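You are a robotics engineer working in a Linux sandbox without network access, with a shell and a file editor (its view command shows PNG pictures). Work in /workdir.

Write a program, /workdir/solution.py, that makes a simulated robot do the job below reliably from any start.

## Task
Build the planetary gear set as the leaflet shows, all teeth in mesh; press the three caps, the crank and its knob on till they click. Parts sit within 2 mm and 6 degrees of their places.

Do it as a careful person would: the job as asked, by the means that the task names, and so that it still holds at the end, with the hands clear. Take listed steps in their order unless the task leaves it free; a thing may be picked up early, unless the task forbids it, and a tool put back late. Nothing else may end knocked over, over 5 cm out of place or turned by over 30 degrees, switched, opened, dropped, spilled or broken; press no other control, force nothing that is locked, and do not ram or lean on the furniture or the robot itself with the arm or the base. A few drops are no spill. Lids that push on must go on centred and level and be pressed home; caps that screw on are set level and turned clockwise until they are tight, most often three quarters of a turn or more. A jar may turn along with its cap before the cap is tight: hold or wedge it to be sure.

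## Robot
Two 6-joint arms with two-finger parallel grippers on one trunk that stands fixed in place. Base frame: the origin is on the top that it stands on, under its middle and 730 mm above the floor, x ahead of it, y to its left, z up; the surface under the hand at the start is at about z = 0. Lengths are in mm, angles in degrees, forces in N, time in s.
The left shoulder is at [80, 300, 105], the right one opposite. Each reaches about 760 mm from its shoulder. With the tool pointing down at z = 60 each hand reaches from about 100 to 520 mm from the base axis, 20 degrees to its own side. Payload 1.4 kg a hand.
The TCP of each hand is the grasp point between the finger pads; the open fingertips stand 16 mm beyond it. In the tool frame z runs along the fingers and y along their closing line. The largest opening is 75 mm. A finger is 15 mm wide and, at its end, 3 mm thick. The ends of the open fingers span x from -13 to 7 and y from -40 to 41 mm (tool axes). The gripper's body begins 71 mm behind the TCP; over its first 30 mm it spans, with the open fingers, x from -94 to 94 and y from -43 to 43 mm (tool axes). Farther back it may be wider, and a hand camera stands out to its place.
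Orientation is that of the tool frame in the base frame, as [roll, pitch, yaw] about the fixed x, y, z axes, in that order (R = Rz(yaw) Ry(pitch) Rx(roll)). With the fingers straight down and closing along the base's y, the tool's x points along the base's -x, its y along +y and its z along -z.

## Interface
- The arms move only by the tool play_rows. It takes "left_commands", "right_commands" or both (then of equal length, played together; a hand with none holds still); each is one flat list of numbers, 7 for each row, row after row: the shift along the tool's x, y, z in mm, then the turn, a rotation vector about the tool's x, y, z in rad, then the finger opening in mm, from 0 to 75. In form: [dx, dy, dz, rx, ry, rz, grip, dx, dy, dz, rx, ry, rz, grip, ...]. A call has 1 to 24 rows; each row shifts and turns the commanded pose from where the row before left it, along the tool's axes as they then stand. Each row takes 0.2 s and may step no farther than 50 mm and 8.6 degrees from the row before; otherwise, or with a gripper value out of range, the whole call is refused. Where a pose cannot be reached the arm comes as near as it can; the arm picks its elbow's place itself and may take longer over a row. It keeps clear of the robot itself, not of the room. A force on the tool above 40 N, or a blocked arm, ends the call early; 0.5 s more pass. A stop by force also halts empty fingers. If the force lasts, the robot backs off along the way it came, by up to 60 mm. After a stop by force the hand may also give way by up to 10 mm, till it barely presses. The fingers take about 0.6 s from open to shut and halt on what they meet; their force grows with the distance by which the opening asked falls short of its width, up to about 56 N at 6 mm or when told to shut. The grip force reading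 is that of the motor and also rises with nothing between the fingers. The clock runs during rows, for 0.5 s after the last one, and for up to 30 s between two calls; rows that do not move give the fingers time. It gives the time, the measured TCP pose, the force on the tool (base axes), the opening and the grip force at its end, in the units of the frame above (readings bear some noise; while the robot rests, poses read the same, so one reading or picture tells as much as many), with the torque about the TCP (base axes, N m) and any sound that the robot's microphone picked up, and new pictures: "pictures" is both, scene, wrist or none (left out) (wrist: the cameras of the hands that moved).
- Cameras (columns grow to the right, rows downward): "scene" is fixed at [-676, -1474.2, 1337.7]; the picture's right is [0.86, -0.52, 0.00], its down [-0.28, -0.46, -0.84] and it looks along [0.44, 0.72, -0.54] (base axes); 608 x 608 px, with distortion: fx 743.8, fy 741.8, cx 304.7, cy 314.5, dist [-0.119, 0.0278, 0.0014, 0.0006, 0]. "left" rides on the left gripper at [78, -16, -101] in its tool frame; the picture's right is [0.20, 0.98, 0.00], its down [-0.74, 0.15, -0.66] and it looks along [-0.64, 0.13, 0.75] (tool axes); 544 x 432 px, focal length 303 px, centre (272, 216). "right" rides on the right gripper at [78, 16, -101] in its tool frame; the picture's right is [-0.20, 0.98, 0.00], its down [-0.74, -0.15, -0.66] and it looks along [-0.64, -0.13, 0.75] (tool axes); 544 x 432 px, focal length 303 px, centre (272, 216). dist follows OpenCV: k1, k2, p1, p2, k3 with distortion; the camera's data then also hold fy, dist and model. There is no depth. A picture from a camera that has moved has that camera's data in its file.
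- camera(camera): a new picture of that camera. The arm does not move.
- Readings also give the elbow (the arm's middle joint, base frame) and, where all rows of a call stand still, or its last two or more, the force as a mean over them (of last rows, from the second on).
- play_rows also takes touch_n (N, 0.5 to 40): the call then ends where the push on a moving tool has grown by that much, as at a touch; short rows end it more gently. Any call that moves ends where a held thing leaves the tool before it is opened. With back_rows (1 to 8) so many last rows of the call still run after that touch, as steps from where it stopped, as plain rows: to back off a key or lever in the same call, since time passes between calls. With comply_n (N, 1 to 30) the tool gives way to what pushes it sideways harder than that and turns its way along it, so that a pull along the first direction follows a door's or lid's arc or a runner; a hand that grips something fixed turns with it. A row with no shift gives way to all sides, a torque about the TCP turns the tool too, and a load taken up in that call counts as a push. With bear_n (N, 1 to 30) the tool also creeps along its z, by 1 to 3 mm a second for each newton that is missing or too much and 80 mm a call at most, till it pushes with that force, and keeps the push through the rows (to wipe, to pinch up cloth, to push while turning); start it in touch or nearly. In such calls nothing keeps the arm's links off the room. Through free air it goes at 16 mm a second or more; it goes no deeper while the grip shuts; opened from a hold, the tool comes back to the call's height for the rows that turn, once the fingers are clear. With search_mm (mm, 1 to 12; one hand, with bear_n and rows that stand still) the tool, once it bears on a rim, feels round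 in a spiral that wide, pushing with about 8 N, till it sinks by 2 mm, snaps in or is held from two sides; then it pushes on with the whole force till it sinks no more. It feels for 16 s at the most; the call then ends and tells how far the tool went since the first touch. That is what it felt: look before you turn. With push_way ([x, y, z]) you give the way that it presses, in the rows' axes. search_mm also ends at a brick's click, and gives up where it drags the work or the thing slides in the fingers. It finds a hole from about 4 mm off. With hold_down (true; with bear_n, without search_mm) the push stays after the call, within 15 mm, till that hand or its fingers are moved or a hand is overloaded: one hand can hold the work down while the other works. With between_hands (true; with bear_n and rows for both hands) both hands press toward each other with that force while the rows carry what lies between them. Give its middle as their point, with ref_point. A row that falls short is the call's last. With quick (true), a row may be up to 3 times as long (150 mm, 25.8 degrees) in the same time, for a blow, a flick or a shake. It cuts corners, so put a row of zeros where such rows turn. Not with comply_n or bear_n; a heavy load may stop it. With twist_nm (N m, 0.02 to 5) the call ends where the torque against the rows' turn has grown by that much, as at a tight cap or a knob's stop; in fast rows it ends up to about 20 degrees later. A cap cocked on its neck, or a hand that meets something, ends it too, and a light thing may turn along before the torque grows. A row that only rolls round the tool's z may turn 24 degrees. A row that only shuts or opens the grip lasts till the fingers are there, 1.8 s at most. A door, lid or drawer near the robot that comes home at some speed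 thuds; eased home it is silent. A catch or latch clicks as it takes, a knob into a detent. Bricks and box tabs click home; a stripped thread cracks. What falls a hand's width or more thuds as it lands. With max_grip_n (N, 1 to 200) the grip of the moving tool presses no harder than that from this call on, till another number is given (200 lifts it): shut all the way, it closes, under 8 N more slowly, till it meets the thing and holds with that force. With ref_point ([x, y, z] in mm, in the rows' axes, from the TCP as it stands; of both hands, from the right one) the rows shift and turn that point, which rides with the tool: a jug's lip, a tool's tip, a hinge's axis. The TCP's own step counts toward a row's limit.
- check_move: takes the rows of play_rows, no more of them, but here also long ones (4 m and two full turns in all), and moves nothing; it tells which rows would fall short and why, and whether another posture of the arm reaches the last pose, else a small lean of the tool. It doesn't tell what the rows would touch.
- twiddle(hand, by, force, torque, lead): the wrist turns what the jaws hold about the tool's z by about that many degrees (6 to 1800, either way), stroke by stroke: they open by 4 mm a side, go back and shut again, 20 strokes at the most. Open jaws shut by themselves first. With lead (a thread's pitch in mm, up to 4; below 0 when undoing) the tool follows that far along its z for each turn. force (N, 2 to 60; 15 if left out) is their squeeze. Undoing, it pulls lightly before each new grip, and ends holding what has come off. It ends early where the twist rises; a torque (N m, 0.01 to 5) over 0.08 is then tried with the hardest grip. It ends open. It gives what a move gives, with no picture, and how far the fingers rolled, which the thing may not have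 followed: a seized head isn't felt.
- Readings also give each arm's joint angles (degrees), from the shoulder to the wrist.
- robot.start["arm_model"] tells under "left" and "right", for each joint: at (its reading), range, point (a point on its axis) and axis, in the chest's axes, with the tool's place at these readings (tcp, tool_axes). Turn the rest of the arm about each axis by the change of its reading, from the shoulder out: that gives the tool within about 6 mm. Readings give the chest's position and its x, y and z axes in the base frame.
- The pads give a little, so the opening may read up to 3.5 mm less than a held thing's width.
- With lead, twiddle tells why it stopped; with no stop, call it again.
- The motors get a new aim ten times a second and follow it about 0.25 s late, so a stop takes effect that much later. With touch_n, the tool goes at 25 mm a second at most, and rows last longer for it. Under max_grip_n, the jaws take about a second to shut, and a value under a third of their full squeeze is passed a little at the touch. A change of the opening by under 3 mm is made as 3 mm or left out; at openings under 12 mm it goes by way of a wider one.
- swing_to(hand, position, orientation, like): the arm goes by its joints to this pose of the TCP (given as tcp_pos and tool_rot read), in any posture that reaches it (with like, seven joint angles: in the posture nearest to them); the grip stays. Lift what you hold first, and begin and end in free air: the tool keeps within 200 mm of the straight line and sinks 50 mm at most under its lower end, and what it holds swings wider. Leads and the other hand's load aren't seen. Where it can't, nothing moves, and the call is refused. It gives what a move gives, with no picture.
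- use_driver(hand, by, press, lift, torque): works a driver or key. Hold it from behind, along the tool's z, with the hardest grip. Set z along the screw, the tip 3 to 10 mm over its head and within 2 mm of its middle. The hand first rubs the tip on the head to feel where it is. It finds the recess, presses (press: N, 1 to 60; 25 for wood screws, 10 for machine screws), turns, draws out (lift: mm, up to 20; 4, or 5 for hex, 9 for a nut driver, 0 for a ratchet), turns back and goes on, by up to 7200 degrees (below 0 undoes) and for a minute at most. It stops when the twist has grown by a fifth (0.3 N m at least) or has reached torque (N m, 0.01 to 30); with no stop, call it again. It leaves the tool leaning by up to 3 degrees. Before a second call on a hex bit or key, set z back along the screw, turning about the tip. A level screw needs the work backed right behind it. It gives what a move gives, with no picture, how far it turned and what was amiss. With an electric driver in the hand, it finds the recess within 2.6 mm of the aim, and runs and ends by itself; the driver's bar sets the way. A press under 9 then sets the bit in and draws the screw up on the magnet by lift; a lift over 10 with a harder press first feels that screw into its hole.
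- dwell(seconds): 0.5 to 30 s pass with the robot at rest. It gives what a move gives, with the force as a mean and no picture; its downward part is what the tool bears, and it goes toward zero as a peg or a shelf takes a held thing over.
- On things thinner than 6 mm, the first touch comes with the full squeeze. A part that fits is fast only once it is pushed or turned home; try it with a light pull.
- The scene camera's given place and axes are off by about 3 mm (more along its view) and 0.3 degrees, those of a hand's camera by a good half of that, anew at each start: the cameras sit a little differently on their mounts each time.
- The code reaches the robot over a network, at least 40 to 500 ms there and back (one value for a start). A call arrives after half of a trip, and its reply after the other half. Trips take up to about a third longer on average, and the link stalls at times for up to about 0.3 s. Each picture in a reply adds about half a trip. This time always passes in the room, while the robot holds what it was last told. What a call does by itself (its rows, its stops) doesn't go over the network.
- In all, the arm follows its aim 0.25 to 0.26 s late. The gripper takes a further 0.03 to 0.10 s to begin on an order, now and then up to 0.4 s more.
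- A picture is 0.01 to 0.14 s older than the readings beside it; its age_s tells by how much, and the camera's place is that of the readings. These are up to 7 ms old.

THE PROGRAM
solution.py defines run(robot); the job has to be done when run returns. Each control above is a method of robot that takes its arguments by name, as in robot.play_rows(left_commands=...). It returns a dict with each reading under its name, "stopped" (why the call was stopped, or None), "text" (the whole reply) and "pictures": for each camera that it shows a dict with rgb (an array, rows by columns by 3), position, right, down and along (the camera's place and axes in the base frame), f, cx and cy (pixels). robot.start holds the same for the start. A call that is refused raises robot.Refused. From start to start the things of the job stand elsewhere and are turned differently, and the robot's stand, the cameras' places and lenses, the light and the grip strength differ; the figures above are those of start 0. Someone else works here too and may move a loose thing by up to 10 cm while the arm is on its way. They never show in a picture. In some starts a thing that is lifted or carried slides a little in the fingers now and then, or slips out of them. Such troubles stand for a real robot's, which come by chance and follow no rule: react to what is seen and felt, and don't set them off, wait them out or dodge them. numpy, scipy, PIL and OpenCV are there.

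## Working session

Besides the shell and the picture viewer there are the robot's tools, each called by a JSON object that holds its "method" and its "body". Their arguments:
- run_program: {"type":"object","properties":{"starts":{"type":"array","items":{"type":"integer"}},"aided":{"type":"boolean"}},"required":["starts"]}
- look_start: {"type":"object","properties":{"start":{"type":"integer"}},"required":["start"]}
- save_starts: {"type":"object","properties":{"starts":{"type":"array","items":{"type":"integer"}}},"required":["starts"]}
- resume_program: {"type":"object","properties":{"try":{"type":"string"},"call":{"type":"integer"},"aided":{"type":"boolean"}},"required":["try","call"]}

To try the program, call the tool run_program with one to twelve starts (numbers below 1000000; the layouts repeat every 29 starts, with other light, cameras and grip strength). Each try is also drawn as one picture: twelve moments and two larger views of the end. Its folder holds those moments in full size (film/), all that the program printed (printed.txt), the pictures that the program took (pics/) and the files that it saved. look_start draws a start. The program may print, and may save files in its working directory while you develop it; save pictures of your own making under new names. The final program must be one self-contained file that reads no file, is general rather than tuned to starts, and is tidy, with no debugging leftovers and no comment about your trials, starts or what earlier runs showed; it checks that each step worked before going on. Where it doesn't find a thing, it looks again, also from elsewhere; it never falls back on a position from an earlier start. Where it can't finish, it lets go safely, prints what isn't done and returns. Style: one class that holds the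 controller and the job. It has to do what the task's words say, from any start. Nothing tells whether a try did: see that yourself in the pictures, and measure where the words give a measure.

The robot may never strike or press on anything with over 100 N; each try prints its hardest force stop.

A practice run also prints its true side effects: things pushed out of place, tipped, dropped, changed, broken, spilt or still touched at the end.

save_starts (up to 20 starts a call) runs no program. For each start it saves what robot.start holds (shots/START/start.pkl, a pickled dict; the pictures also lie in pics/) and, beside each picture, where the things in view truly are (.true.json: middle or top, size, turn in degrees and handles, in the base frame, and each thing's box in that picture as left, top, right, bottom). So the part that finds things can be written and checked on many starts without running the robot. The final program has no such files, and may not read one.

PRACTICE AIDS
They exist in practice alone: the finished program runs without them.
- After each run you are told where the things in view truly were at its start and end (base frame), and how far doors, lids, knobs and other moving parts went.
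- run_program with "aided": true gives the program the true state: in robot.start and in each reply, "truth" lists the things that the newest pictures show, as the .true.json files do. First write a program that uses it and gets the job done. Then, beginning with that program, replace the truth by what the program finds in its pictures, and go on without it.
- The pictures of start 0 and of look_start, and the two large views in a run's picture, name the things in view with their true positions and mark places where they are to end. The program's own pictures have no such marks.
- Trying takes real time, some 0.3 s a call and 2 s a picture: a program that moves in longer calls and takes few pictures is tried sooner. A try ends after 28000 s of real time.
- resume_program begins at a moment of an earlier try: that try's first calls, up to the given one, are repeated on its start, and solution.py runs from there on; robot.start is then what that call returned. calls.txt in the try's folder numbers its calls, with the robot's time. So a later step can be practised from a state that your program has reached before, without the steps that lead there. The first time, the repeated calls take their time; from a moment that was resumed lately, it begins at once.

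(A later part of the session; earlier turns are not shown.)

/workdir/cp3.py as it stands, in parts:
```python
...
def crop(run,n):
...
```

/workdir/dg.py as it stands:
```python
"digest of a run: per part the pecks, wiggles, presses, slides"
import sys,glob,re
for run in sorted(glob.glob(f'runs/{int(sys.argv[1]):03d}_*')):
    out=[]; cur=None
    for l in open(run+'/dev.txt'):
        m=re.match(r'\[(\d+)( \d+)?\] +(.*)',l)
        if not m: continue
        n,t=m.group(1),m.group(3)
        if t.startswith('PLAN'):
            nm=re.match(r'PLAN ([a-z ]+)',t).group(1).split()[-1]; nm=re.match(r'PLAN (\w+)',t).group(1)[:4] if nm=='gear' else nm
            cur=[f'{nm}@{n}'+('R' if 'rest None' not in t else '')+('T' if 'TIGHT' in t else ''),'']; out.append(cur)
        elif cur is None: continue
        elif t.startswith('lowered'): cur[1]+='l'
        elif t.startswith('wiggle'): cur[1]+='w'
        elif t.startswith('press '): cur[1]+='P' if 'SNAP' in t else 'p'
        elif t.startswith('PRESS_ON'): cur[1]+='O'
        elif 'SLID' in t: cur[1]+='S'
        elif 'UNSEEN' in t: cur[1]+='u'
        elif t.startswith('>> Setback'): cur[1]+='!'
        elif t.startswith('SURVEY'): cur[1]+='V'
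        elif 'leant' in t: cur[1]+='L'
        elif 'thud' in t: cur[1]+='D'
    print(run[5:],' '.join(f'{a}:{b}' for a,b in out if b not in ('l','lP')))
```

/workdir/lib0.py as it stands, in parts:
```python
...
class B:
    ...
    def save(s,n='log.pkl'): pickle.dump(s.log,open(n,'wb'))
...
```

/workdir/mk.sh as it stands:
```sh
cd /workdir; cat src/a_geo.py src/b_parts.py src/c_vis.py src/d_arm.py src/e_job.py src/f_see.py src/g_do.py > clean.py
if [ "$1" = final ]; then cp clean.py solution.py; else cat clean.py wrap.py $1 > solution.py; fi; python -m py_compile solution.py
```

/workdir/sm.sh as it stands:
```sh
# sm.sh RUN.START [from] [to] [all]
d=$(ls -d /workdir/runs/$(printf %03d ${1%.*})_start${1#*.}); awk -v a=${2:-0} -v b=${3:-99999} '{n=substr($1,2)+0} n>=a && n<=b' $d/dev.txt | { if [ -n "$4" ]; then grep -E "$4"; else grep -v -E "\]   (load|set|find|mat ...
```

View /workdir/v/a.png

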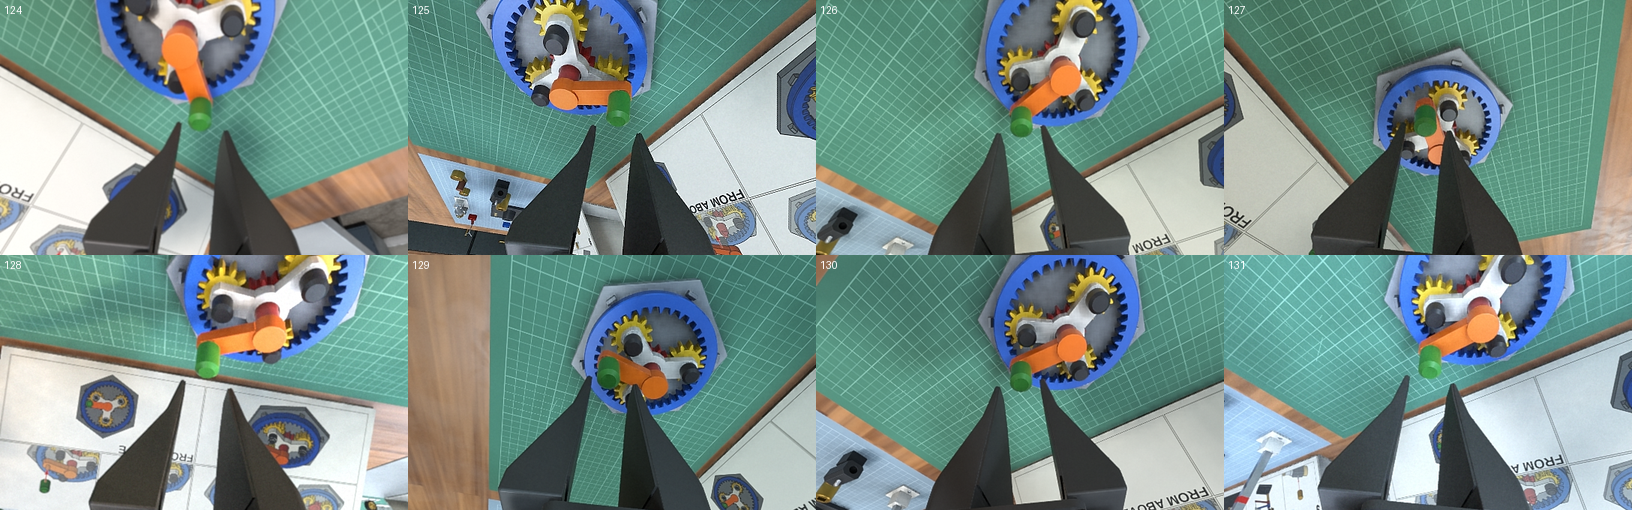

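{"method": "run_program", "body": {"starts": [132,133,134,135,136,137,138,139]}}

```text
start 132: the program ran to its end; ended at 794 s after 609 calls; force stops 0; side effects: none; picture: runs/049_start132/film.png
truly, at the start (base frame, mm): gear base middle [385.0, 112.0, 18.0], turned -93.0 degrees; ring gear middle [449.0, 331.0, 6.0], turned -94.0 degrees; planet gear middle [393.0, -130.0, 6.0], turned -174.0 degrees; planet gear middle [172.0, 48.0, 6.0], turned 80.0 degrees; planet gear middle [189.0, 202.0, 6.0], turned -161.0 degrees; sun gear middle [401.0, -11.0, 21.0], turned -47.0 degrees; planet carrier middle [319.0, 321.0, 4.0], turned 128.0 degrees; pin cap middle [303.0, 401.0, 6.0], turned -71.0 degrees; pin cap middle [271.0, 7.0, 6.0], turned -178.0 degrees; pin cap middle [236.0, 118.0, 6.0], turned 140.0 degrees; crank arm middle [344.0, -7.0, 9.0], turned 105.0 degrees; crank knob middle [358.0, 237.0, 7.0], turned 54.0 degrees; brass sleeve middle [400.0, -275.0, 18.0], turned -82.0 degrees; vise head middle [390.0, -205.0, 23.0], turned -98.0 degrees; knurled nut middle [320.0, -300.0, 7.0], turned 90.0 degrees; rotary crank middle [317.0, -219.0, 12.0], turned -80.0 degrees
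truly, at the end (base frame, mm): gear base middle [385.0, 115.0, 18.0], turned -92.0 degrees; ring gear middle [385.0, 115.0, 15.0], turned 20.0 degrees; planet gear middle [371.0, 142.0, 15.0], turned 18.0 degrees; planet gear middle [415.0, 115.0, 15.0], turned 135.0 degrees; planet gear middle [369.0, 90.0, 15.0], turned 16.0 degrees; sun gear middle [385.0, 115.0, 30.0], turned 147.0 degrees; planet carrier middle [382.0, 122.0, 25.0], turned 27.0 degrees; pin cap middle [369.0, 90.0, 36.0], turned -31.0 degrees; pin cap middle [371.0, 142.0, 36.0], turned -110.0 degrees; pin cap middle [415.0, 114.0, 36.0], turned 163.0 degrees; crank arm middle [370.0, 125.0, 52.0], turned 147.0 degrees; crank knob middle [353.0, 136.0, 63.0], turned 103.0 degrees; jaw shaft middle [305.0, -430.0, 24.0], turned 90.0 degrees; knurled nut middle [320.0, -300.0, 7.0], turned 90.0 degrees; vise pedestal middle [420.0, -420.0, 16.0], turned -90.0 degrees; bobbin rest middle [322.0, -618.0, 23.0], turned -93.0 degrees
The gear set is built.

start 133: the program ran to its end; ended at 1445 s after 1087 calls; force stops 0; side effects: none; picture: runs/049_start133/film.png
truly, at the start (base frame, mm): gear base middle [446.0, 44.0, 18.0], turned -81.0 degrees; ring gear middle [445.0, 251.0, 6.0], turned 91.0 degrees; planet gear middle [572.0, -220.0, 6.0], turned 44.0 degrees; planet gear middle [296.0, -183.0, 6.0], turned -105.0 degrees; planet gear middle [346.0, -118.0, 6.0], turned 102.0 degrees; sun gear middle [256.0, -20.0, 21.0], turned 137.0 degrees; planet carrier middle [265.0, 211.0, 4.0], turned 34.0 degrees; pin cap middle [327.0, 31.0, 6.0], turned 118.0 degrees; pin cap middle [377.0, -253.0, 6.0], turned -38.0 degrees; pin cap middle [156.0, 197.0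, 6.0], turned 138.0 degrees; crank arm middle [434.0, -220.0, 9.0], turned -85.0 degrees; crank knob middle [205.0, -13.0, 7.0], turned -41.0 degrees; vise head middle [390.0, -305.0, 23.0], turned -98.0 degrees; square stem middle [485.0, -330.0, 60.0], turned -90.0 degrees; brass sleeve middle [400.0, -375.0, 18.0], turned -82.0 degrees; rotary crank middle [317.0, -319.0, 12.0], turned -80.0 degrees
truly, at the end (base frame, mm): gear base middle [446.0, 44.0, 18.0], turned -81.0 degrees; ring gear middle [446.0, 45.0, 15.0], turned 101.0 degrees; planet gear middle [427.0, 68.0, 15.0], turned -62.0 degrees; planet gear middle [476.0, 49.0, 15.0], turned 0.0 degrees; planet gear middle [435.0, 16.0, 15.0], turned 88.0 degrees; sun gear middle [446.0, 44.0, 30.0], turned -174.0 degrees; planet carrier middle [441.0, 50.0, 25.0], turned 40.0 degrees; pin cap middle [427.0, 68.0, 36.0], turned 28.0 degrees; pin cap middle [475.0, 49.0, 36.0], turned 143.0 degrees; pin cap middle [435.0, 16.0, 36.0], turned -8.0 degrees; crank arm middle [448.0, 26.0, 52.0], turned -83.0 degrees; crank knob middle [450.0, 7.0, 63.0], turned 171.0 degrees; knurled nut middle [320.0, -400.0, 7.0], turned 90.0 degrees; jaw shaft middle [305.0, -530.0, 24.0], turned 90.0 degrees; rotary crank middle [317.0, -319.0, 12.0], turned -80.0 degrees; brass sleeve middle [400.0, -375.0, 18.0], turned -82.0 degrees
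Setback: the planet gear cannot be fitted as it is held.
Setback: the crank knob did not go on.
Setback: the crank knob did not go on.
Setback: the crank knob cannot be fitted as it is held.
The gear set is built.

start 134: the program ran to its end; ended at 1002 s after 836 calls; force stops 0; side effects: none; picture: runs/049_start134/film.png
truly, at the start (base frame, mm): gear base middle [378.0, -29.0, 18.0], turned -2.0 degrees; ring gear middle [473.0, 120.0, 6.0], turned -176.0 degrees; planet gear middle [335.0, -152.0, 6.0], turned 84.0 degrees; planet gear middle [396.0, -249.0, 6.0], turned -6.0 degrees; planet gear middle [185.0, -75.0, 6.0], turned 67.0 degrees; sun gear middle [394.0, -170.0, 21.0], turned 29.0 degrees; planet carrier middle [355.0, 148.0, 4.0], turned -177.0 degrees; pin cap middle [514.0, -130.0, 6.0], turned 134.0 degrees; pin cap middle [246.0, 9.0, 6.0], turned -119.0 degrees; crank arm middle [595.0, -300.0, 9.0], turned -141.0 degrees; crank knob middle [345.0, -263.0, 7.0], turned -99.0 degrees; vise head middle [390.0, -355.0, 23.0], turned -98.0 degrees; square stem middle [485.0, -380.0, 60.0], turned -90.0 degrees; rotary crank middle [317.0, -369.0, 12.0], turned -80.0 degrees; brass sleeve middle [400.0, -425.0, 18.0], turned -82.0 degrees; knurled nut middle [320.0, -450.0, 7.0], turned 90.0 degrees
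truly, at the end (base frame, mm): gear base middle [378.0, -29.0, 18.0], turned 2.0 degrees; ring gear middle [379.0, -29.0, 15.0], turned -166.0 degrees; planet gear middle [405.0, -43.0, 15.0], turned -9.0 degrees; planet gear middle [377.0, 1.0, 15.0], turned 20.0 degrees; planet gear middle [353.0, -46.0, 15.0], turned -127.0 degrees; sun gear middle [378.0, -29.0, 30.0], turned -180.0 degrees; planet carrier middle [378.0, -22.0, 25.0], turned 2.0 degrees; pin cap middle [405.0, -43.0, 36.0], turned -63.0 degrees; pin cap middle [353.0, -45.0, 36.0], turned 114.0 degrees; pin cap middle [377.0, 1.0, 36.0], turned -109.0 degrees; crank arm middle [396.0, -29.0, 52.0], turned 1.0 degrees; crank knob middle [416.0, -29.0, 63.0], turned -44.0 degrees; knurled nut middle [320.0, -450.0, 7.0], turned 90.0 degrees; rotary crank middle [317.0, -369.0, 12.0], turned -80.0 degrees; jaw shaft middle [305.0, -580.0, 24.0], turned 90.0 degrees; brass sleeve middle [400.0, -425.0, 18.0], turned -82.0 degrees
Setback: the crank did not go on.
The gear set is built.

start 135: the program ran to its end; ended at 884 s after 721 calls; force stops 0; side effects: none; picture: runs/049_start135/film.png
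truly, at the start (base frame, mm): gear base middle [434.0, 130.0, 18.0], turned 17.0 degrees; ring gear middle [468.0, 335.0, 6.0], turned -87.0 degrees; planet gear middle [504.0, -71.0, 6.0], turned -104.0 degrees; planet gear middle [395.0, -127.0, 6.0], turned 129.0 degrees; planet gear middle [280.0, 1.0, 6.0], turned -109.0 degrees; sun gear middle [213.0, -80.0, 21.0], turned -152.0 degrees; planet carrier middle [185.0, 109.0, 4.0], turned 64.0 degrees; pin cap middle [357.0, 398.0, 6.0], turned 139.0 degrees; pin cap middle [342.0, 446.0, 6.0], turned 142.0 degrees; pin cap middle [267.0, 85.0, 6.0], turned -139.0 degrees; crank arm middle [348.0, 285.0, 9.0], turned -101.0 degrees; crank knob middle [295.0, 161.0, 7.0], turned -160.0 degrees; brass sleeve middle [400.0, -275.0, 18.0], turned -82.0 degrees; vise head middle [390.0, -205.0, 23.0], turned -98.0 degrees; knurled nut middle [320.0, -300.0, 7.0], turned 90.0 degrees; vise pedestal middle [420.0, -420.0, 16.0], turned -90.0 degrees
truly, at the end (base frame, mm): gear base middle [431.0, 128.0, 18.0], turned 17.0 degrees; ring gear middle [431.0, 129.0, 15.0], turned -121.0 degrees; planet gear middle [461.0, 122.0, 15.0], turned -173.0 degrees; planet gear middle [422.0, 157.0, 15.0], turned 95.0 degrees; planet gear middle [411.0, 106.0, 15.0], turned -115.0 degrees; sun gear middle [431.0, 128.0, 30.0], turned -104.0 degrees; planet carrier middle [438.0, 127.0, 25.0], turned -103.0 degrees; pin cap middle [460.0, 122.0, 36.0], turned 0.0 degrees; pin cap middle [422.0, 157.0, 36.0], turned 49.0 degrees; pin cap middle [411.0, 106.0, 36.0], turned -111.0 degrees; crank arm middle [427.0, 111.0, 52.0], turned -104.0 degrees; crank knob middle [422.0, 91.0, 63.0], turned -129.0 degrees; jaw shaft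 middle [305.0, -430.0, 24.0], turned 90.0 degrees; knurled nut middle [320.0, -300.0, 7.0], turned 90.0 degrees; vise pedestal middle [420.0, -420.0, 16.0], turned -90.0 degrees; bobbin rest middle [322.0, -618.0, 23.0], turned -93.0 degrees
The gear set is built.

start 136: the program ran to its end; ended at 1008 s after 629 calls; force stops 0; side effects: none; picture: runs/049_start136/film.png
truly, at the start (base frame, mm): gear base middle [211.0, -10.0, 18.0], turned 104.0 degrees; ring gear middle [480.0, 431.0, 6.0], turned -168.0 degrees; planet gear middle [384.0, 8.0, 6.0], turned 21.0 degrees; planet gear middle [459.0, -55.0, 6.0], turned 45.0 degrees; planet gear middle [330.0, 163.0, 6.0], turned 168.0 degrees; sun gear middle [395.0, 83.0, 21.0], turned 78.0 degrees; planet carrier middle [292.0, 432.0, 4.0], turned 164.0 degrees; pin cap middle [485.0, 92.0, 6.0], turned 100.0 degrees; pin cap middle [294.0, -125.0, 6.0], turned 1.0 degrees; pin cap middle [402.0, 189.0, 6.0], turned 179.0 degrees; crank arm middle [204.0, 234.0, 9.0], turned 105.0 degrees; crank knob middle [445.0, 128.0, 7.0], turned -170.0 degrees; brass sleeve middle [400.0, -275.0, 18.0], turned -82.0 degrees; vise head middle [390.0, -205.0, 23.0], turned -98.0 degrees; knurled nut middle [320.0, -300.0, 7.0], turned 90.0 degrees; vise pedestal middle [420.0, -420.0, 16.0], turned -90.0 degrees
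truly, at the end (base frame, mm): gear base middle [212.0, -8.0, 18.0], turned 104.0 degrees; ring gear middle [212.0, -9.0, 15.0], turned 45.0 degrees; planet gear middle [233.0, -30.0, 15.0], turned -90.0 degrees; planet gear middle [220.0, 21.0, 15.0], turned 31.0 degrees; planet gear middle [182.0, -16.0, 15.0], turned -57.0 degrees; sun gear middle [212.0, -8.0, 30.0], turned -76.0 degrees; planet carrier middle [214.0, -2.0, 25.0], turned -17.0 degrees; pin cap middle [232.0, -30.0, 36.0], turned -111.0 degrees; pin cap middle [182.0, -15.0, 36.0], turned 147.0 degrees; pin cap middle [220.0, 21.0, 36.0], turned -157.0 degrees; crank arm middle [207.0, 10.0, 52.0], turned 104.0 degrees; crank knob middle [202.0, 29.0, 63.0], turned 87.0 degrees; jaw shaft middle [305.0, -430.0, 24.0], turned 90.0 degrees; knurled nut middle [320.0, -300.0, 7.0], turned 90.0 degrees; vise pedestal middle [420.0, -420.0, 16.0], turned -90.0 degrees; bobbin rest middle [322.0, -618.0, 23.0], turned -93.0 degrees
The gear set is built.

start 137: the program ran to its end; ended at 864 s after 643 calls; force stops 0; side effects: none; picture: runs/049_start137/film.png
truly, at the start (base frame, mm): gear base middle [342.0, 140.0, 18.0], turned -77.0 degrees; ring gear middle [449.0, 314.0, 6.0], turned -90.0 degrees; planet gear middle [484.0, -25.0, 6.0], turned -134.0 degrees; planet gear middle [157.0, -67.0, 6.0], turned 91.0 degrees; planet gear middle [351.0, -100.0, 6.0], turned -7.0 degrees; sun gear middle [339.0, -181.0, 21.0], turned -96.0 degrees; planet carrier middle [298.0, 328.0, 4.0], turned 174.0 degrees; pin cap middle [386.0, -27.0, 6.0], turned 171.0 degrees; pin cap middle [309.0, -50.0, 6.0], turned 161.0 degrees; pin cap middle [323.0, 269.0, 6.0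], turned 23.0 degrees; crank arm middle [490.0, -181.0, 9.0], turned -121.0 degrees; crank knob middle [288.0, -5.0, 7.0], turned -39.0 degrees; brass sleeve middle [400.0, -325.0, 18.0], turned -82.0 degrees; square stem middle [485.0, -280.0, 60.0], turned -90.0 degrees; vise head middle [390.0, -255.0, 23.0], turned -98.0 degrees; rotary crank middle [317.0, -269.0, 12.0], turned -80.0 degrees
truly, at the end (base frame, mm): gear base middle [342.0, 141.0, 18.0], turned -78.0 degrees; ring gear middle [342.0, 141.0, 15.0], turned 154.0 degrees; planet gear middle [322.0, 163.0, 15.0], turned -180.0 degrees; planet gear middle [333.0, 112.0, 15.0], turned 91.0 degrees; planet gear middle [371.0, 148.0, 15.0], turned 60.0 degrees; sun gear middle [342.0, 141.0, 30.0], turned 42.0 degrees; planet carrier middle [340.0, 134.0, 25.0], turned 161.0 degrees; pin cap middle [322.0, 163.0, 36.0], turned 77.0 degrees; pin cap middle [333.0, 112.0, 36.0], turned -106.0 degrees; pin cap middle [371.0, 147.0, 36.0], turned 0.0 degrees; crank arm middle [355.0, 153.0, 52.0], turned 43.0 degrees; crank knob middle [370.0, 167.0, 63.0], turned 104.0 degrees; jaw shaft middle [305.0, -480.0, 24.0], turned 90.0 degrees; knurled nut middle [320.0, -350.0, 7.0], turned 90.0 degrees; rotary crank middle [317.0, -269.0, 12.0], turned -80.0 degrees; brass sleeve middle [400.0, -325.0, 18.0], turned -82.0 degrees
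The gear set is built.

start 138: the program ran to its end; ended at 940 s after 645 calls; force stops 0; side effects: none; picture: runs/049_start138/film.png
truly, at the start (base frame, mm): gear base middle [365.0, 6.0, 18.0], turned -94.0 degrees; ring gear middle [425.0, 249.0, 6.0], turned -62.0 degrees; planet gear middle [334.0, -265.0, 6.0], turned 169.0 degrees; planet gear middle [146.0, -143.0, 6.0], turned -178.0 degrees; planet gear middle [504.0, 12.0, 6.0], turned -63.0 degrees; sun gear middle [231.0, 36.0, 21.0], turned 137.0 degrees; planet carrier middle [286.0, 184.0, 4.0], turned -80.0 degrees; pin cap middle [416.0, 110.0, 6.0], turned 126.0 degrees; pin cap middle [257.0, -239.0, 6.0], turned 177.0 degrees; pin cap middle [513.0, 122.0, 6.0], turned 68.0 degrees; crank arm middle [235.0, -48.0, 9.0], turned -38.0 degrees; crank knob middle [413.0, -163.0, 7.0], turned -60.0 degrees; vise head middle [390.0, -355.0, 23.0], turned -98.0 degrees; square stem middle [485.0, -380.0, 60.0], turned -90.0 degrees; rotary crank middle [317.0, -369.0, 12.0], turned -80.0 degrees; brass sleeve middle [400.0, -425.0, 18.0], turned -82.0 degrees
truly, at the end (base frame, mm): gear base middle [360.0, 5.0, 18.0], turned -94.0 degrees; ring gear middle [360.0, 6.0, 15.0], turned -2.0 degrees; planet gear middle [390.0, 4.0, 15.0], turned 75.0 degrees; planet gear middle [343.0, -20.0, 15.0], turned 44.0 degrees; planet gear middle [346.0, 32.0, 15.0], turned -137.0 degrees; sun gear middle [359.0, 5.0, 30.0], turned 116.0 degrees; planet carrier middle [367.0, 5.0, 25.0], turned -93.0 degrees; pin cap middle [346.0, 32.0, 36.0], turned -16.0 degrees; pin cap middle [343.0, -20.0, 36.0], turned -158.0 degrees; pin cap middle [390.0, 3.0, 36.0], turned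 67.0 degrees; crank arm middle [376.0, 13.0, 52.0], turned 26.0 degrees; crank knob middle [394.0, 22.0, 63.0], turned 98.0 degrees; knurled nut middle [320.0, -450.0, 7.0], turned 90.0 degrees; rotary crank middle [317.0, -369.0, 12.0], turned -80.0 degrees; brass sleeve middle [400.0, -425.0, 18.0], turned -82.0 degrees; jaw shaft middle [305.0, -580.0, 24.0], turned 90.0 degrees
The gear set is built.

start 139: the program ran to its end; ended at 1262 s after 906 calls; force stops 0; side effects: none; picture: runs/049_start139/film.png
truly, at the start (base frame, mm): gear base middle [437.0, 33.0, 18.0], turned 157.0 degrees; ring gear middle [440.0, 240.0, 6.0], turned 21.0 degrees; planet gear middle [304.0, -100.0, 6.0], turned -163.0 degrees; planet gear middle [460.0, -196.0, 6.0], turned -86.0 degrees; planet gear middle [272.0, 29.0, 6.0], turned 173.0 degrees; sun gear middle [270.0, -33.0, 21.0], turned 4.0 degrees; planet carrier middle [265.0, 194.0, 4.0], turned 167.0 degrees; pin cap middle [323.0, -4.0, 6.0], turned 169.0 degrees; pin cap middle [321.0, 67.0, 6.0], turned 70.0 degrees; pin cap middle [218.0, 12.0, 6.0], turned 144.0 degrees; crank arm middle [342.0, -223.0, 9.0], turned -44.0 degrees; crank knob middle [329.0, 121.0, 7.0], turned 77.0 degrees; vise head middle [390.0, -305.0, 23.0], turned -98.0 degrees; square stem middle [485.0, -330.0, 60.0], turned -90.0 degrees; brass sleeve middle [400.0, -375.0, 18.0], turned -82.0 degrees; rotary crank middle [317.0, -319.0, 12.0], turned -80.0 degrees
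truly, at the end (base frame, mm): gear base middle [436.0, 33.0, 18.0], turned 158.0 degrees; ring gear middle [436.0, 33.0, 15.0], turned 120.0 degrees; planet gear middle [425.0, 5.0, 15.0], turned -154.0 degrees; planet gear middle [466.0, 38.0, 15.0], turned -3.0 degrees; planet gear middle [417.0, 57.0, 15.0], turned 56.0 degrees; sun gear middle [436.0, 33.0, 30.0], turned 37.0 degrees; planet carrier middle [433.0, 27.0, 25.0], turned 157.0 degrees; pin cap middle [424.0, 5.0, 36.0], turned -97.0 degrees; pin cap middle [465.0, 37.0, 36.0], turned 132.0 degrees; pin cap middle [417.0, 57.0, 36.0], turned -171.0 degrees; crank arm middle [450.0, 44.0, 52.0], turned 37.0 degrees; crank knob middle [466.0, 56.0, 63.0], turned 110.0 degrees; knurled nut middle [320.0, -400.0, 7.0], turned 90.0 degrees; jaw shaft middle [305.0, -530.0, 24.0], turned 90.0 degrees; rotary crank middle [317.0, -319.0, 12.0], turned -80.0 degrees; brass sleeve middle [400.0, -375.0, 18.0], turned -82.0 degrees
Setback: the crank knob did not go on.
Setback: the crank knob did not go on.
Setback: the crank knob cannot be fitted as it is held.
The gear set is built.
```

```bash
cd /workdir && cp solution.py final_049.py; head -3 runs/049_start139/calls.txt | cut -c1-250; awk 'NR>560' runs/049_start139/calls.txt | cut -c1-110 | grep -n -i -E "camera|snap|stop" | head -70; ls runs/049_start139/pics | tail -4
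```

```text
1 2.1 s play_rows
2 3.4 s dwell
3 3.7 s camera
2:562 804.0 s camera
19:579 826.2 s camera
22:582 834.0 s camera
28:588 840.9 s camera
33:593 846.8 s camera
39:599 854.1 s camera
43:603 866.3 s camera
53:613 877.4 s camera
65:625 889.9 s camera
158:718 995.2 s camera
164:724 1002.0 s camera
228:788 1084.0 s camera
243:803 1117.4 s camera
250:810 1125.1 s camera
254:814 1129.5 s camera
258:818 1134.9 s camera
262:822 1145.3 s camera
268:828 1151.7 s camera
287:847 1182.5 s camera
290:850 1187.9 s camera
297:857 1195.5 s camera
315:875 1218.5 s camera
317:877 1220.7 s camera
320:880 1226.5 s camera
327:887 1233.9 s camera
340:900 1249.0 s camera
344:904 1253.8 s camera
959_left.json
959_left.png
963_left.json
963_left.png
```

```bash
cd /workdir && ls runs/049_start139/pics/*.png | tail -30 | xargs -n1 basename | tr '\n' ' '; cat > lastn.py <<'E'
"lastn.py RUN.START from to [cols] [crop]: pictures by index from the end"
import sys,glob
from PIL import Image, ImageDraw
r,s=sys.argv[1].split('.'); d=f'runs/{int(r):03d}_start{s}'
fs=sorted(glob.glob(d+'/pics/*.png'),key=lambda f:int(f.split('/')[-1].split('_')[0]))
want=[int(a) for a in sys.argv[3:]]; fs=[f for f in fs if int(f.split('/')[-1].split('_')[0]) in want]
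c=int(sys.argv[2]); W=1500//c; box=(142,60,402,280); H=W*220//260
im=Image.new('RGB',(c*W,-(-len(fs)//c)*H))
for i,f in enumerate(fs):
    a=Image.open(f).convert('RGB').crop(box).resize((W,H),Image.LANCZOS); ImageDraw.Draw(a).text((4,4),f.split('/')[-1],fill='red')
    im.paste(a,(i%c*W,i//c*H))
im.save('v/a.png')
E
```

```text
592_right.png 597_right.png 601_right.png 613_right.png 630_right.png 633_right.png 640_right.png 645_right.png 651_right.png 655_right.png 665_right.png 678_right.png 773_right.png 779_right.png 844_right.png 860_left.png 867_left.png 871_left.png 875_left.png 879_left.png 886_left.png 905_left.png 908_left.png 915_left.png 934_left.png 936_left.png 939_left.png 946_left.png 959_left.png 963_left.png 
```

```bash
cd /workdir && python lastn.py 49.139 5 655 665 678 773 779 844 860 871 875 879 886 905 908 915 934
```

```text
(no output)
```

View /workdir/v/a.png

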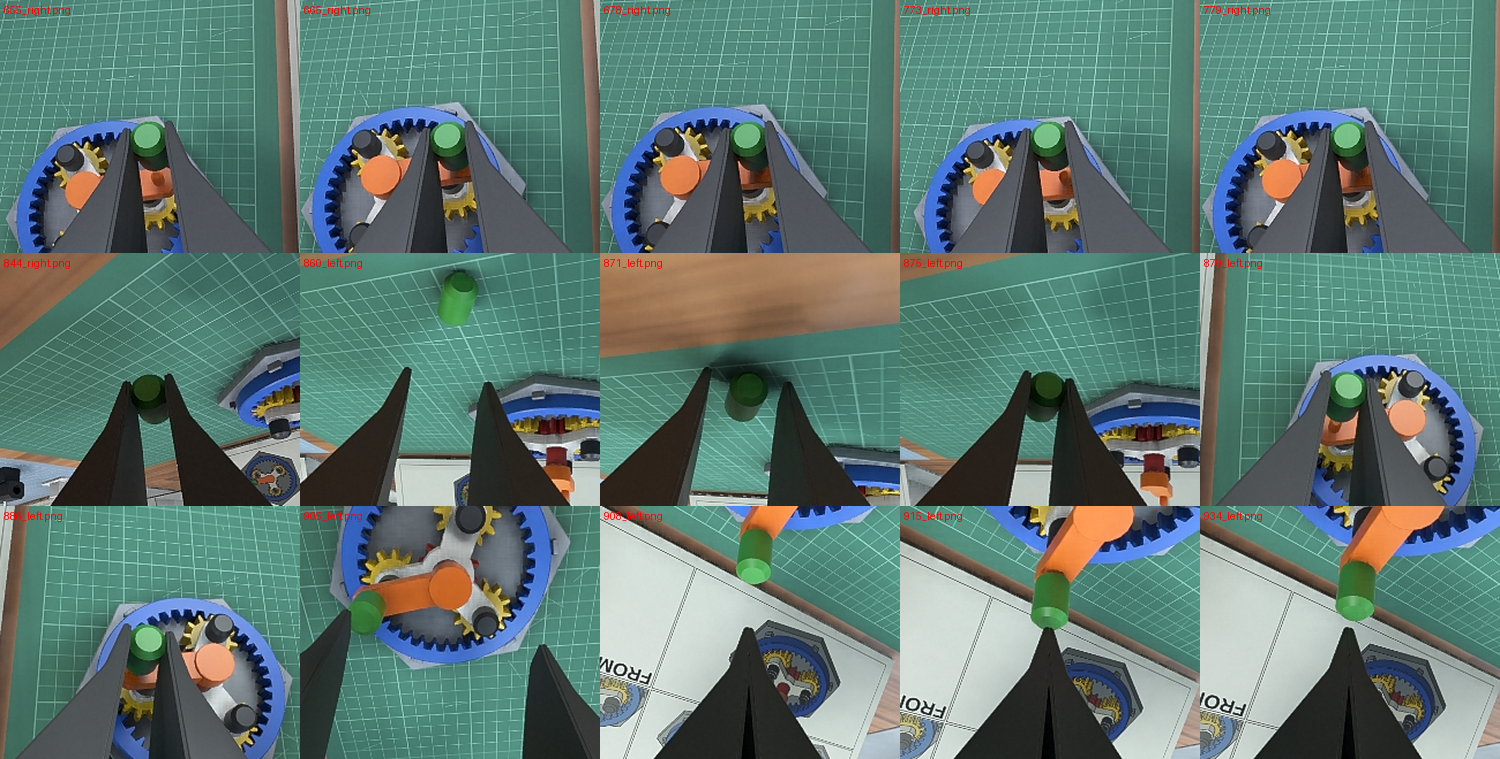

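```bash
cd /workdir && sh mk.sh
```

```text
(no output)
```

{"method": "run_program", "body": {"starts": [133,134,139]}}

```text
start 133: the program ran to its end; ended at 970 s after 693 calls; force stops 0; side effects: none; picture: runs/050_start133/film.png
truly, at the start (base frame, mm): gear base middle [446.0, 44.0, 18.0], turned -81.0 degrees; ring gear middle [445.0, 251.0, 6.0], turned 91.0 degrees; planet gear middle [572.0, -220.0, 6.0], turned 44.0 degrees; planet gear middle [296.0, -183.0, 6.0], turned -105.0 degrees; planet gear middle [346.0, -118.0, 6.0], turned 102.0 degrees; sun gear middle [256.0, -20.0, 21.0], turned 137.0 degrees; planet carrier middle [265.0, 211.0, 4.0], turned 34.0 degrees; pin cap middle [327.0, 31.0, 6.0], turned 118.0 degrees; pin cap middle [377.0, -253.0, 6.0], turned -38.0 degrees; pin cap middle [156.0, 197.0, 6.0], turned 138.0 degrees; crank arm middle [434.0, -220.0, 9.0], turned -85.0 degrees; crank knob middle [205.0, -13.0, 7.0], turned -41.0 degrees; vise head middle [390.0, -305.0, 23.0], turned -98.0 degrees; square stem middle [485.0, -330.0, 60.0], turned -90.0 degrees; brass sleeve middle [400.0, -375.0, 18.0], turned -82.0 degrees; rotary crank middle [317.0, -319.0, 12.0], turned -80.0 degrees
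truly, at the end (base frame, mm): gear base middle [444.0, 46.0, 18.0], turned -79.0 degrees; ring gear middle [444.0, 46.0, 15.0], turned 122.0 degrees; planet gear middle [424.0, 69.0, 15.0], turned 148.0 degrees; planet gear middle [474.0, 52.0, 15.0], turned 1.0 degrees; planet gear middle [434.0, 17.0, 15.0], turned 89.0 degrees; sun gear middle [444.0, 46.0, 30.0], turned -171.0 degrees; planet carrier middle [451.0, 47.0, 25.0], turned -79.0 degrees; pin cap middle [434.0, 18.0, 36.0], turned -9.0 degrees; pin cap middle [474.0, 51.0, 36.0], turned 154.0 degrees; pin cap middle [425.0, 69.0, 36.0], turned -147.0 degrees; crank arm middle [447.0, 28.0, 52.0], turned -81.0 degrees; crank knob middle [450.0, 8.0, 63.0], turned -110.0 degrees; knurled nut middle [320.0, -400.0, 7.0], turned 90.0 degrees; jaw shaft middle [305.0, -530.0, 24.0], turned 90.0 degrees; rotary crank middle [317.0, -319.0, 12.0], turned -80.0 degrees; brass sleeve middle [400.0, -375.0, 18.0], turned -82.0 degrees
Setback: the planet gear cannot be fitted as it is held.
Setback: something is in the way of the right hand.
The gear set is built.

start 134: the program ran to its end; ended at 872 s after 719 calls; force stops 0; side effects: none; picture: runs/050_start134/film.png
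truly, at the start (base frame, mm): gear base middle [378.0, -29.0, 18.0], turned -2.0 degrees; ring gear middle [473.0, 120.0, 6.0], turned -176.0 degrees; planet gear middle [335.0, -152.0, 6.0], turned 84.0 degrees; planet gear middle [396.0, -249.0, 6.0], turned -6.0 degrees; planet gear middle [185.0, -75.0, 6.0], turned 67.0 degrees; sun gear middle [394.0, -170.0, 21.0], turned 29.0 degrees; planet carrier middle [355.0, 148.0, 4.0], turned -177.0 degrees; pin cap middle [514.0, -130.0, 6.0], turned 134.0 degrees; pin cap middle [246.0, 9.0, 6.0], turned -119.0 degrees; crank arm middle [595.0, -300.0, 9.0], turned -141.0 degrees; crank knob middle [345.0, -263.0, 7.0], turned -99.0 degrees; vise head middle [390.0, -355.0, 23.0], turned -98.0 degrees; square stem middle [485.0, -380.0, 60.0], turned -90.0 degrees; rotary crank middle [317.0, -369.0, 12.0], turned -80.0 degrees; brass sleeve middle [400.0, -425.0, 18.0], turned -82.0 degrees; knurled nut middle [320.0, -450.0, 7.0], turned 90.0 degrees
truly, at the end (base frame, mm): gear base middle [378.0, -29.0, 18.0], turned -2.0 degrees; ring gear middle [378.0, -29.0, 15.0], turned -170.0 degrees; planet gear middle [404.0, -45.0, 15.0], turned -15.0 degrees; planet gear middle [379.0, 1.0, 15.0], turned 17.0 degrees; planet gear middle [352.0, -43.0, 15.0], turned 45.0 degrees; sun gear middle [378.0, -29.0, 30.0], turned 88.0 degrees; planet carrier middle [378.0, -22.0, 25.0], turned -1.0 degrees; pin cap middle [404.0, -45.0, 36.0], turned -57.0 degrees; pin cap middle [379.0, 1.0, 36.0], turned 88.0 degrees; pin cap middle [352.0, -43.0, 36.0], turned 52.0 degrees; crank arm middle [396.0, -30.0, 52.0], turned -2.0 degrees; crank knob middle [416.0, -30.0, 63.0], turned -43.0 degrees; knurled nut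 middle [320.0, -450.0, 7.0], turned 90.0 degrees; rotary crank middle [317.0, -369.0, 12.0], turned -80.0 degrees; jaw shaft middle [305.0, -580.0, 24.0], turned 90.0 degrees; brass sleeve middle [400.0, -425.0, 18.0], turned -82.0 degrees
The gear set is built.

start 139: the program ran to its end; ended at 1079 s after 737 calls; force stops 0; side effects: none; picture: runs/050_start139/film.png
truly, at the start (base frame, mm): gear base middle [437.0, 33.0, 18.0], turned 157.0 degrees; ring gear middle [440.0, 240.0, 6.0], turned 21.0 degrees; planet gear middle [304.0, -100.0, 6.0], turned -163.0 degrees; planet gear middle [460.0, -196.0, 6.0], turned -86.0 degrees; planet gear middle [272.0, 29.0, 6.0], turned 173.0 degrees; sun gear middle [270.0, -33.0, 21.0], turned 4.0 degrees; planet carrier middle [265.0, 194.0, 4.0], turned 167.0 degrees; pin cap middle [323.0, -4.0, 6.0], turned 169.0 degrees; pin cap middle [321.0, 67.0, 6.0], turned 70.0 degrees; pin cap middle [218.0, 12.0, 6.0], turned 144.0 degrees; crank arm middle [342.0, -223.0, 9.0], turned -44.0 degrees; crank knob middle [329.0, 121.0, 7.0], turned 77.0 degrees; vise head middle [390.0, -305.0, 23.0], turned -98.0 degrees; square stem middle [485.0, -330.0, 60.0], turned -90.0 degrees; brass sleeve middle [400.0, -375.0, 18.0], turned -82.0 degrees; rotary crank middle [317.0, -319.0, 12.0], turned -80.0 degrees
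truly, at the end (base frame, mm): gear base middle [435.0, 30.0, 18.0], turned 156.0 degrees; ring gear middle [435.0, 30.0, 15.0], turned 118.0 degrees; planet gear middle [423.0, 2.0, 15.0], turned -157.0 degrees; planet gear middle [465.0, 33.0, 15.0], turned -5.0 degrees; planet gear middle [417.0, 54.0, 15.0], turned 25.0 degrees; sun gear middle [435.0, 29.0, 30.0], turned 36.0 degrees; planet carrier middle [431.0, 35.0, 25.0], turned 35.0 degrees; pin cap middle [423.0, 2.0, 36.0], turned -4.0 degrees; pin cap middle [465.0, 33.0, 36.0], turned 173.0 degrees; pin cap middle [417.0, 54.0, 36.0], turned 157.0 degrees; crank arm middle [450.0, 40.0, 52.0], turned 36.0 degrees; crank knob middle [466.0, 51.0, 63.0], turned 109.0 degrees; knurled nut middle [320.0, -400.0, 7.0], turned 90.0 degrees; jaw shaft middle [305.0, -530.0, 24.0], turned 90.0 degrees; rotary crank middle [317.0, -319.0, 12.0], turned -80.0 degrees; brass sleeve middle [400.0, -375.0, 18.0], turned -82.0 degrees
The gear set is built.
```

```bash
cd /workdir && cp final_049.py solution.py && python dg.py 50; for s in 133 139; do n=$(grep "PLAN crank knob" runs/050_start$s/dev.txt | head -1 | sed 's/\[\([0-9]*\).*/\1/'); W=190 sh sm.sh 50.$s $n 9999 "PLAN|lined|lowered|press|SEAT|load|>>|PRESS" | head -40; echo; done
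```

```text
050_start133 plan@97:lwl plan@155:! plan@235:! crank@526R: crank@557:lpP knob@607:lpP
050_start134 sun@240:ll crank@503R: crank@553:lpP knob@606R:
050_start139 plan@166:lllwlwlwl plan@232:lOw crank@532:lpP knob@603R: knob@632:lppOP
[607 843] SEAT crank 0.4 True
[607 843] PLAN crank knob (201.6,-17.6,7.5 h-130.4 t90.0) left (186,-4,16 yaw-40 pitch30) 
[630 874]   load [-0.01  0.37  0.07  0.    2.15  2.48] 1.00/18  [ 0.76 -0.76]
[634 883]   load [ 0.38 -0.66  0.08 -0.08 -1.25 -2.94] 1.00/19  [ 1. -1.]
[649 898]   lined (-18.2,-32.8,51.0 h45.6) (413,9,82 yaw-139 pitch-59) [ 0.18 -0.1  11.26 -0.09 -0.04 -0.06]
[653 902]   lowered 1.0 [ 0.31 -0.99  0.99 -0.14 -0.1   0.04]
[657 908]   press 20 F [1.02, -2.02, 19.06] peak [ -2.6  -4.4 -10.6] after [-1.4 -1.4 -0.9  0.3 -0.4 -0.3] 
[660 915]   press 28 F [0.13, 0.77, 24.43] peak [ -2.5  -3.1 -12.2] after [-0.2  0.7 -0.9  1.4 -0.3 -0.4] SNAP
[667 932] SEAT crank knob -0.1 True
[693] >> The set is built.

[603 873] SEAT crank 0.3 True
[603 873] PLAN crank knob (324.7,132.0,7.5 h-12.6 t90.0) left (322,120,18 yaw-103 pitch-0)  rest (288.7,5.0,7.5 h-60.0 t90.0)
[622 907]   load [ 0.32  0.04  0.4   0.01  1.12 -0.08] 1.00/45  [ 0.92 -0.92]
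[625 912]   load [-0.11 -0.13  0.16  0.02 -0.83  0.94] 1.00/45  [ 1.07 -1.07]
[632 922] PLAN crank knob (288.0,4.7,7.5 h-60.9 t90.0) left (270,-5,16 yaw29 pitch30) 
[652 953]   load [ 0.16 -0.07  0.07 -0.    0.73  0.77] 0.74/14  [ 1.84 -1.84]
[656 964]   load [-0.02  0.03  0.06 -0.07  0.74 -1.69] 0.95/18  [ 2.05 -2.05]
[666 976]   lined (-13.3,-35.5,51.0 h159.8) (463,49,83 yaw89 pitch-58) [ 0.02 -0.3  11.92 -0.05 -0.02 -0.15]
[670 980]   lowered 1.3 [ 0.98 -0.41  1.32 -0.2  -0.5  -0.09]
[674 987]   press 20 F [0.86, -0.15, 19.99] peak [ -0.1   2.8 -11.4] after [ 1.4  3.4 -0.3  0.5 -0.5  0.1] 
[677 994]   press 28 F [0.8, -0.69, 21.31] peak [ -1.7   1.9 -12.1] after [-1.2 -1.5 -0.4 -0.2  0.3 -0.1] 
[682 1002] SEAT crank knob 0.3 False
[682 1002] PRESS_ON crank knob 0.2593102509286629
[708 1037]   press 30 F [1.36, -0.18, 27.29] peak [ -5.    2.7 -15.4] after [-0.5  3.5 -0.6  0.4 -0.2  0.3] SNAP
[711 1040] SEAT crank knob -0.4 True
[737] >> The set is built.
```

```bash
cd /workdir && cat kn1.py; cat sh.py | head -30; cat dbg.py; ls runs/049_start139; cat runs/049_start139/pics/678_right.json | head -c 900
```

```text
import glob,re,sys
for d in sorted(glob.glob('/workdir/runs/0[2-9][0-9]_start*')):
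    if int(d.split('/')[-1][:3])<int(sys.argv[1]): continue
    try: L=open(d+'/dev.txt').read().split('\n')
    except: continue
    on=False; out=[]
    for l in L:
        if 'PLAN' in l: on='knob' in l
        if not on: continue
        if 'lined' in l: m=re.search(r'pitch(-?\d+)',l); out.append('| p'+m[1])
        if 'lowered' in l: out.append('l'+l.split()[3])
        if ' press ' in l:
            pk=re.search(r'peak \[(.*?)\]',l)[1].split(); out.append(l.split()[3]+'N'+'('+pk[2]+')'+('SNAP' if 'SNAP' in l else ''))
        if 'PRESS_ON' in l: out.append('free')
        if 'left the tool' in l: out.append('LEFT')
        if 'TURN' in l: break
    if out: print(d.split('/')[-1].replace('_start','.'),' '.join(out))
"sh.py cols half RUN.START n n ..."
from dbg import *
ims=[]
for a in sys.argv[3:]:
    if '.' in a: run=a
    else: ims.append(show(run,int(a),1560//int(sys.argv[1]),int(sys.argv[2])))
sheet(ims,int(sys.argv[1]))
import glob,json,os
exec(open('/workdir/clean.py').read()+open('/workdir/wrap.py').read())
from pic import pics,rundir
src=open('/workdir/off.py').read(); exec(src[src.index('def sheet'):src.index('def svviews')])
class Replay:
    Refused=Exception
    def __init__(s,run,n): s.run=run; s.n=n; s.log=pickle.load(open(run+'/log.pkl','rb')); s.start=s.log[0]; s.files=pics(run)
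    def picture(s,n):
        f=s.files[n]; d=json.load(open(f[:-3]+'json')); d['rgb']=cv2.imread(f)[...,::-1].copy(); d.update(s.log[n].get('_cam',{})); return d
    def camera(s,camera):
        s.n+=1
        while s.n not in s.files: s.n+=1
        return {'pictures':{camera:s.picture(s.n)}}
    def dwell(s,seconds):
        if s.log[s.n+1]['_name']=='dwell': s.n+=1
        n=s.n
        while s.log[n].get('_name','play_rows')=='camera': n-=1
        return s.log[n]
    def play_rows(s,**k):
        if s.log[s.n+1]['_name']=='play_rows': s.n+=1
        n=s.n
        while s.log[n].get('_name','play_rows')!='play_rows': n-=1
        return s.log[n]
def at(run,n):
    "state before camera call n -> g, arm"
    global P,OUT
    run=rundir(run); m=n-1-(not os.path.exists(f'{run}/look{n-1}.pkl')); r=Replay(run,m); P=Proxy(r); P.n=m; OUT=sys.stdout
    g=loadstate(f'{run}/look{m}.pkl'); return g,g.arms['right' in r.files[n]]
def looks(run): return sorted(pics(rundir(run)))
def gray(v,m,box,size=420):
    w=Record(**v.__dict__); w.image=np.dstack([m*255]*3); return w
def show(run,n,size=390,half=55,inspect=True,gam=.75):
    global OUT
    n=max(k for k in looks(run) if k<=n); g,arm=at(run,n); OUT=open('/dev/null','w')
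    try: v=g.inspect(arm) if inspect else g.look(arm)
    except Setback as e: g,arm=at(run,n); OUT=open('/dev/null','w'); v=g.look(arm)
    items=[(fingers(v.opening),v.tool,v.hand*0)]
    if arm.held: items.append((arm.held.kind.shape,v.tool@arm.in_hand,v.hand))
    else: items+=[(p.kind.shape,p.pose,v.hidden) for p in g.loose if math.dist(p.pose[:3,3],v.tool[:3,3])<90]
    if g.base and math.dist(g.base.pose[:2,3],v.tool[:2,3])<90:
        M=g.members(v,g.base.pose); items+=[(m.kind.shape,g.base.pose@m.seat,m.hidden) for m in M]
    c=project(v,apply(v.tool,[0,0,14])); return overlay(v,items,size,np.r_[c-half,c+half],gam,f'{run} {n}')
calls.txt
film
film.png
pics
printed.txt
solution.py
{"position": [494.0, -7.8, 205.7], "right": [0.9786, 0.1469, -0.1441], "down": [0.0941, -0.9421, -0.3219], "along": [-0.183, 0.3014, -0.9358], "f": 302.6, "cx": 272.0, "cy": 216.0, "age_s": 0.036}
```

```bash
cd /workdir && ls runs/049_start139/film runs/049_start133/film; sed -n '625,722p' runs/049_start139/calls.txt | awk '{printf "%s:%s ", $1,$2}'; echo; ls runs/049_start133/pics/*.png | xargs -n1 basename | sort -n | tail -34 | tr '\n' ' '; cat pic.py | head -20; sed -n '/def sheet/,/def svviews/p' off.py
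```

```text
runs/049_start133/film:
00_0s.png
01_36s.png
02_108s.png
03_152s.png
04_239s.png
05_343s.png
06_526s.png
07_729s.png
08_904s.png
09_1057s.png
10_1303s.png
11_1445s.png

runs/049_start139/film:
00_0s.png
01_38s.png
02_88s.png
03_146s.png
04_206s.png
05_286s.png
06_444s.png
07_614s.png
08_757s.png
09_885s.png
10_1090s.png
11_1262s.png
625:889.9 626:891.8 627:892.8 628:893.8 629:894.8 630:895.8 631:896.8 632:897.8 633:898.8 634:899.8 635:901.2 636:902.2 637:903.9 638:904.9 639:905.9 640:906.9 641:907.9 642:909.3 643:910.5 644:912.1 645:913.1 646:914.1 647:915.1 648:916.1 649:917.1 650:918.1 651:919.5 652:920.7 653:922.3 654:923.3 655:924.3 656:925.3 657:926.4 658:927.4 659:928.4 660:929.4 661:930.4 662:931.8 663:932.8 664:934.4 665:935.4 666:936.4 667:937.4 668:938.4 669:939.4 670:940.4 671:941.8 672:942.8 673:944.4 674:945.4 675:946.4 676:947.4 677:948.4 678:949.8 679:950.9 680:952.5 681:953.5 682:954.5 683:955.5 684:956.5 685:957.5 686:958.9 687:960.3 688:961.3 689:962.3 690:963.3 691:964.3 692:965.3 693:966.5 694:967.5 695:968.5 696:970.2 697:971.2 698:972.6 699:973.6 700:975.2 701:976.2 702:977.2 703:978.2 704:979.2 705:980.6 706:981.8 707:983.4 708:984.4 709:985.4 710:986.4 711:987.4 712:989.0 713:990.0 714:991.0 715:992.5 716:993.7 717:995.0 718:995.2 719:997.2 720:998.4 721:999.4 722:1000.4 
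730_left.png 738_left.png 741_left.png 745_left.png 749_left.png 755_left.png 767_left.png 771_left.png 873_left.png 878_left.png 882_left.png 896_left.png 993_left.png 1003_left.png 1008_left.png 1013_left.png 1022_left.png 1025_left.png 1040_right.png 1049_right.png 1054_right.png 1059_right.png 1063_right.png 1069_right.png 1076_right.png 1097_left.png 1100_left.png 1105_left.png 1122_left.png 1124_left.png 1127_left.png 1134_left.png 1141_left.png 1145_left.png "pic.py run cols scale call[:x0,y0,x1,y1]..."
import sys,glob,os,cv2,numpy as np
def pics(run):
    calls=[int(l.split()[0]) for l in open(run+'/calls.txt') if 'camera' in l]
    files=sorted((f for f in glob.glob(run+'/pics/*.png') if not os.path.basename(f).startswith('000')),key=lambda f:int(os.path.basename(f).split('_')[0]))
    return dict(zip(calls[len(calls)-len(files):],files))
def rundir(s): return s if '/' in s else glob.glob('/workdir/runs/%03d_start%s'%(int(s.split('.')[0]),s.split('.')[1]))[0]
if __name__=='__main__':
    cols,sc=int(sys.argv[1]),float(sys.argv[2]); ims=[]
    for a in sys.argv[3:]:
        if '.' in a: P=pics(rundir(a)); continue
        n,*c=a.split(':'); n=max(k for k in P if k<=int(n)); im=cv2.imread(P[n])
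        x0,y0,x1,y1=map(int,c[0].split(',')) if c and c[0] else (172,70,372,270) if c else (0,0,544,340)
        im=im[y0:y1,x0:x1][::-1,::-1]; im=(255*(im/255.)**.8).astype('u1')
        im=cv2.resize(im,None,fx=sc,fy=sc,interpolation=cv2.INTER_CUBIC if sc>=1 else cv2.INTER_AREA); cv2.putText(im,str(n),(3,14),0,0.5,(255,0,255),1); ims.append(im)
    H=max(i.shape[0] for i in ims);W=max(i.shape[1] for i in ims)
    ims=[np.pad(i,((0,H-i.shape[0]),(0,W-i.shape[1]),(0,0))) for i in ims]
    while len(ims)%cols: ims.append(ims[0]*0)
    cv2.imwrite('/workdir/v/a.png',np.vstack([np.hstack(ims[i:i+cols]) for i in range(0,len(ims),cols)]))
def sheet(ims,cols=4,name='/workdir/v/a.png'):
    ims=list(ims)
    while len(ims)%cols: ims.append(ims[0]*0)
    cv2.imwrite(name,np.vstack([np.hstack(ims[i:i+cols]) for i in range(0,len(ims),cols)]))
def overlay(v,items,size=420,box=None,gam=.75,text=''):
    S=[outline(v,sh,pl,hid) for sh,pl,hid in items]; u=np.vstack([s[1] for s in S])
    lo,hi=(u.min(0),u.max(0)) if box is None else np.array(box).reshape(2,2); c=(lo+hi)/2; k=size/((hi-lo).max()+16)
    M=np.array([[k,0,size/2-k*c[0]],[0,k,size/2-k*c[1]]]); im=cv2.warpAffine((255*(v.image.clip(0,255)[...,::-1]/255.)**gam).astype('u1'),M,(size,size),flags=cv2.INTER_CUBIC)
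    for p in u@M[:,:2].T+M[:,2]: cv2.circle(im,(int(p[0]*8),int(p[1]*8)),7,(255,0,255),-1,cv2.LINE_AA,3)
    im=im[::-1,::-1].copy(); cv2.putText(im,text,(3,14),0,.45,(0,255,255),1); return im
NAMES={'gear base':BASE,'ring gear':RING,'planet gear':PLANET,'sun gear':SUN,'planet carrier':CARRIER,'pin cap':CAP,'crank arm':CRANK,'crank knob':KNOB}
def svviews(run):
```

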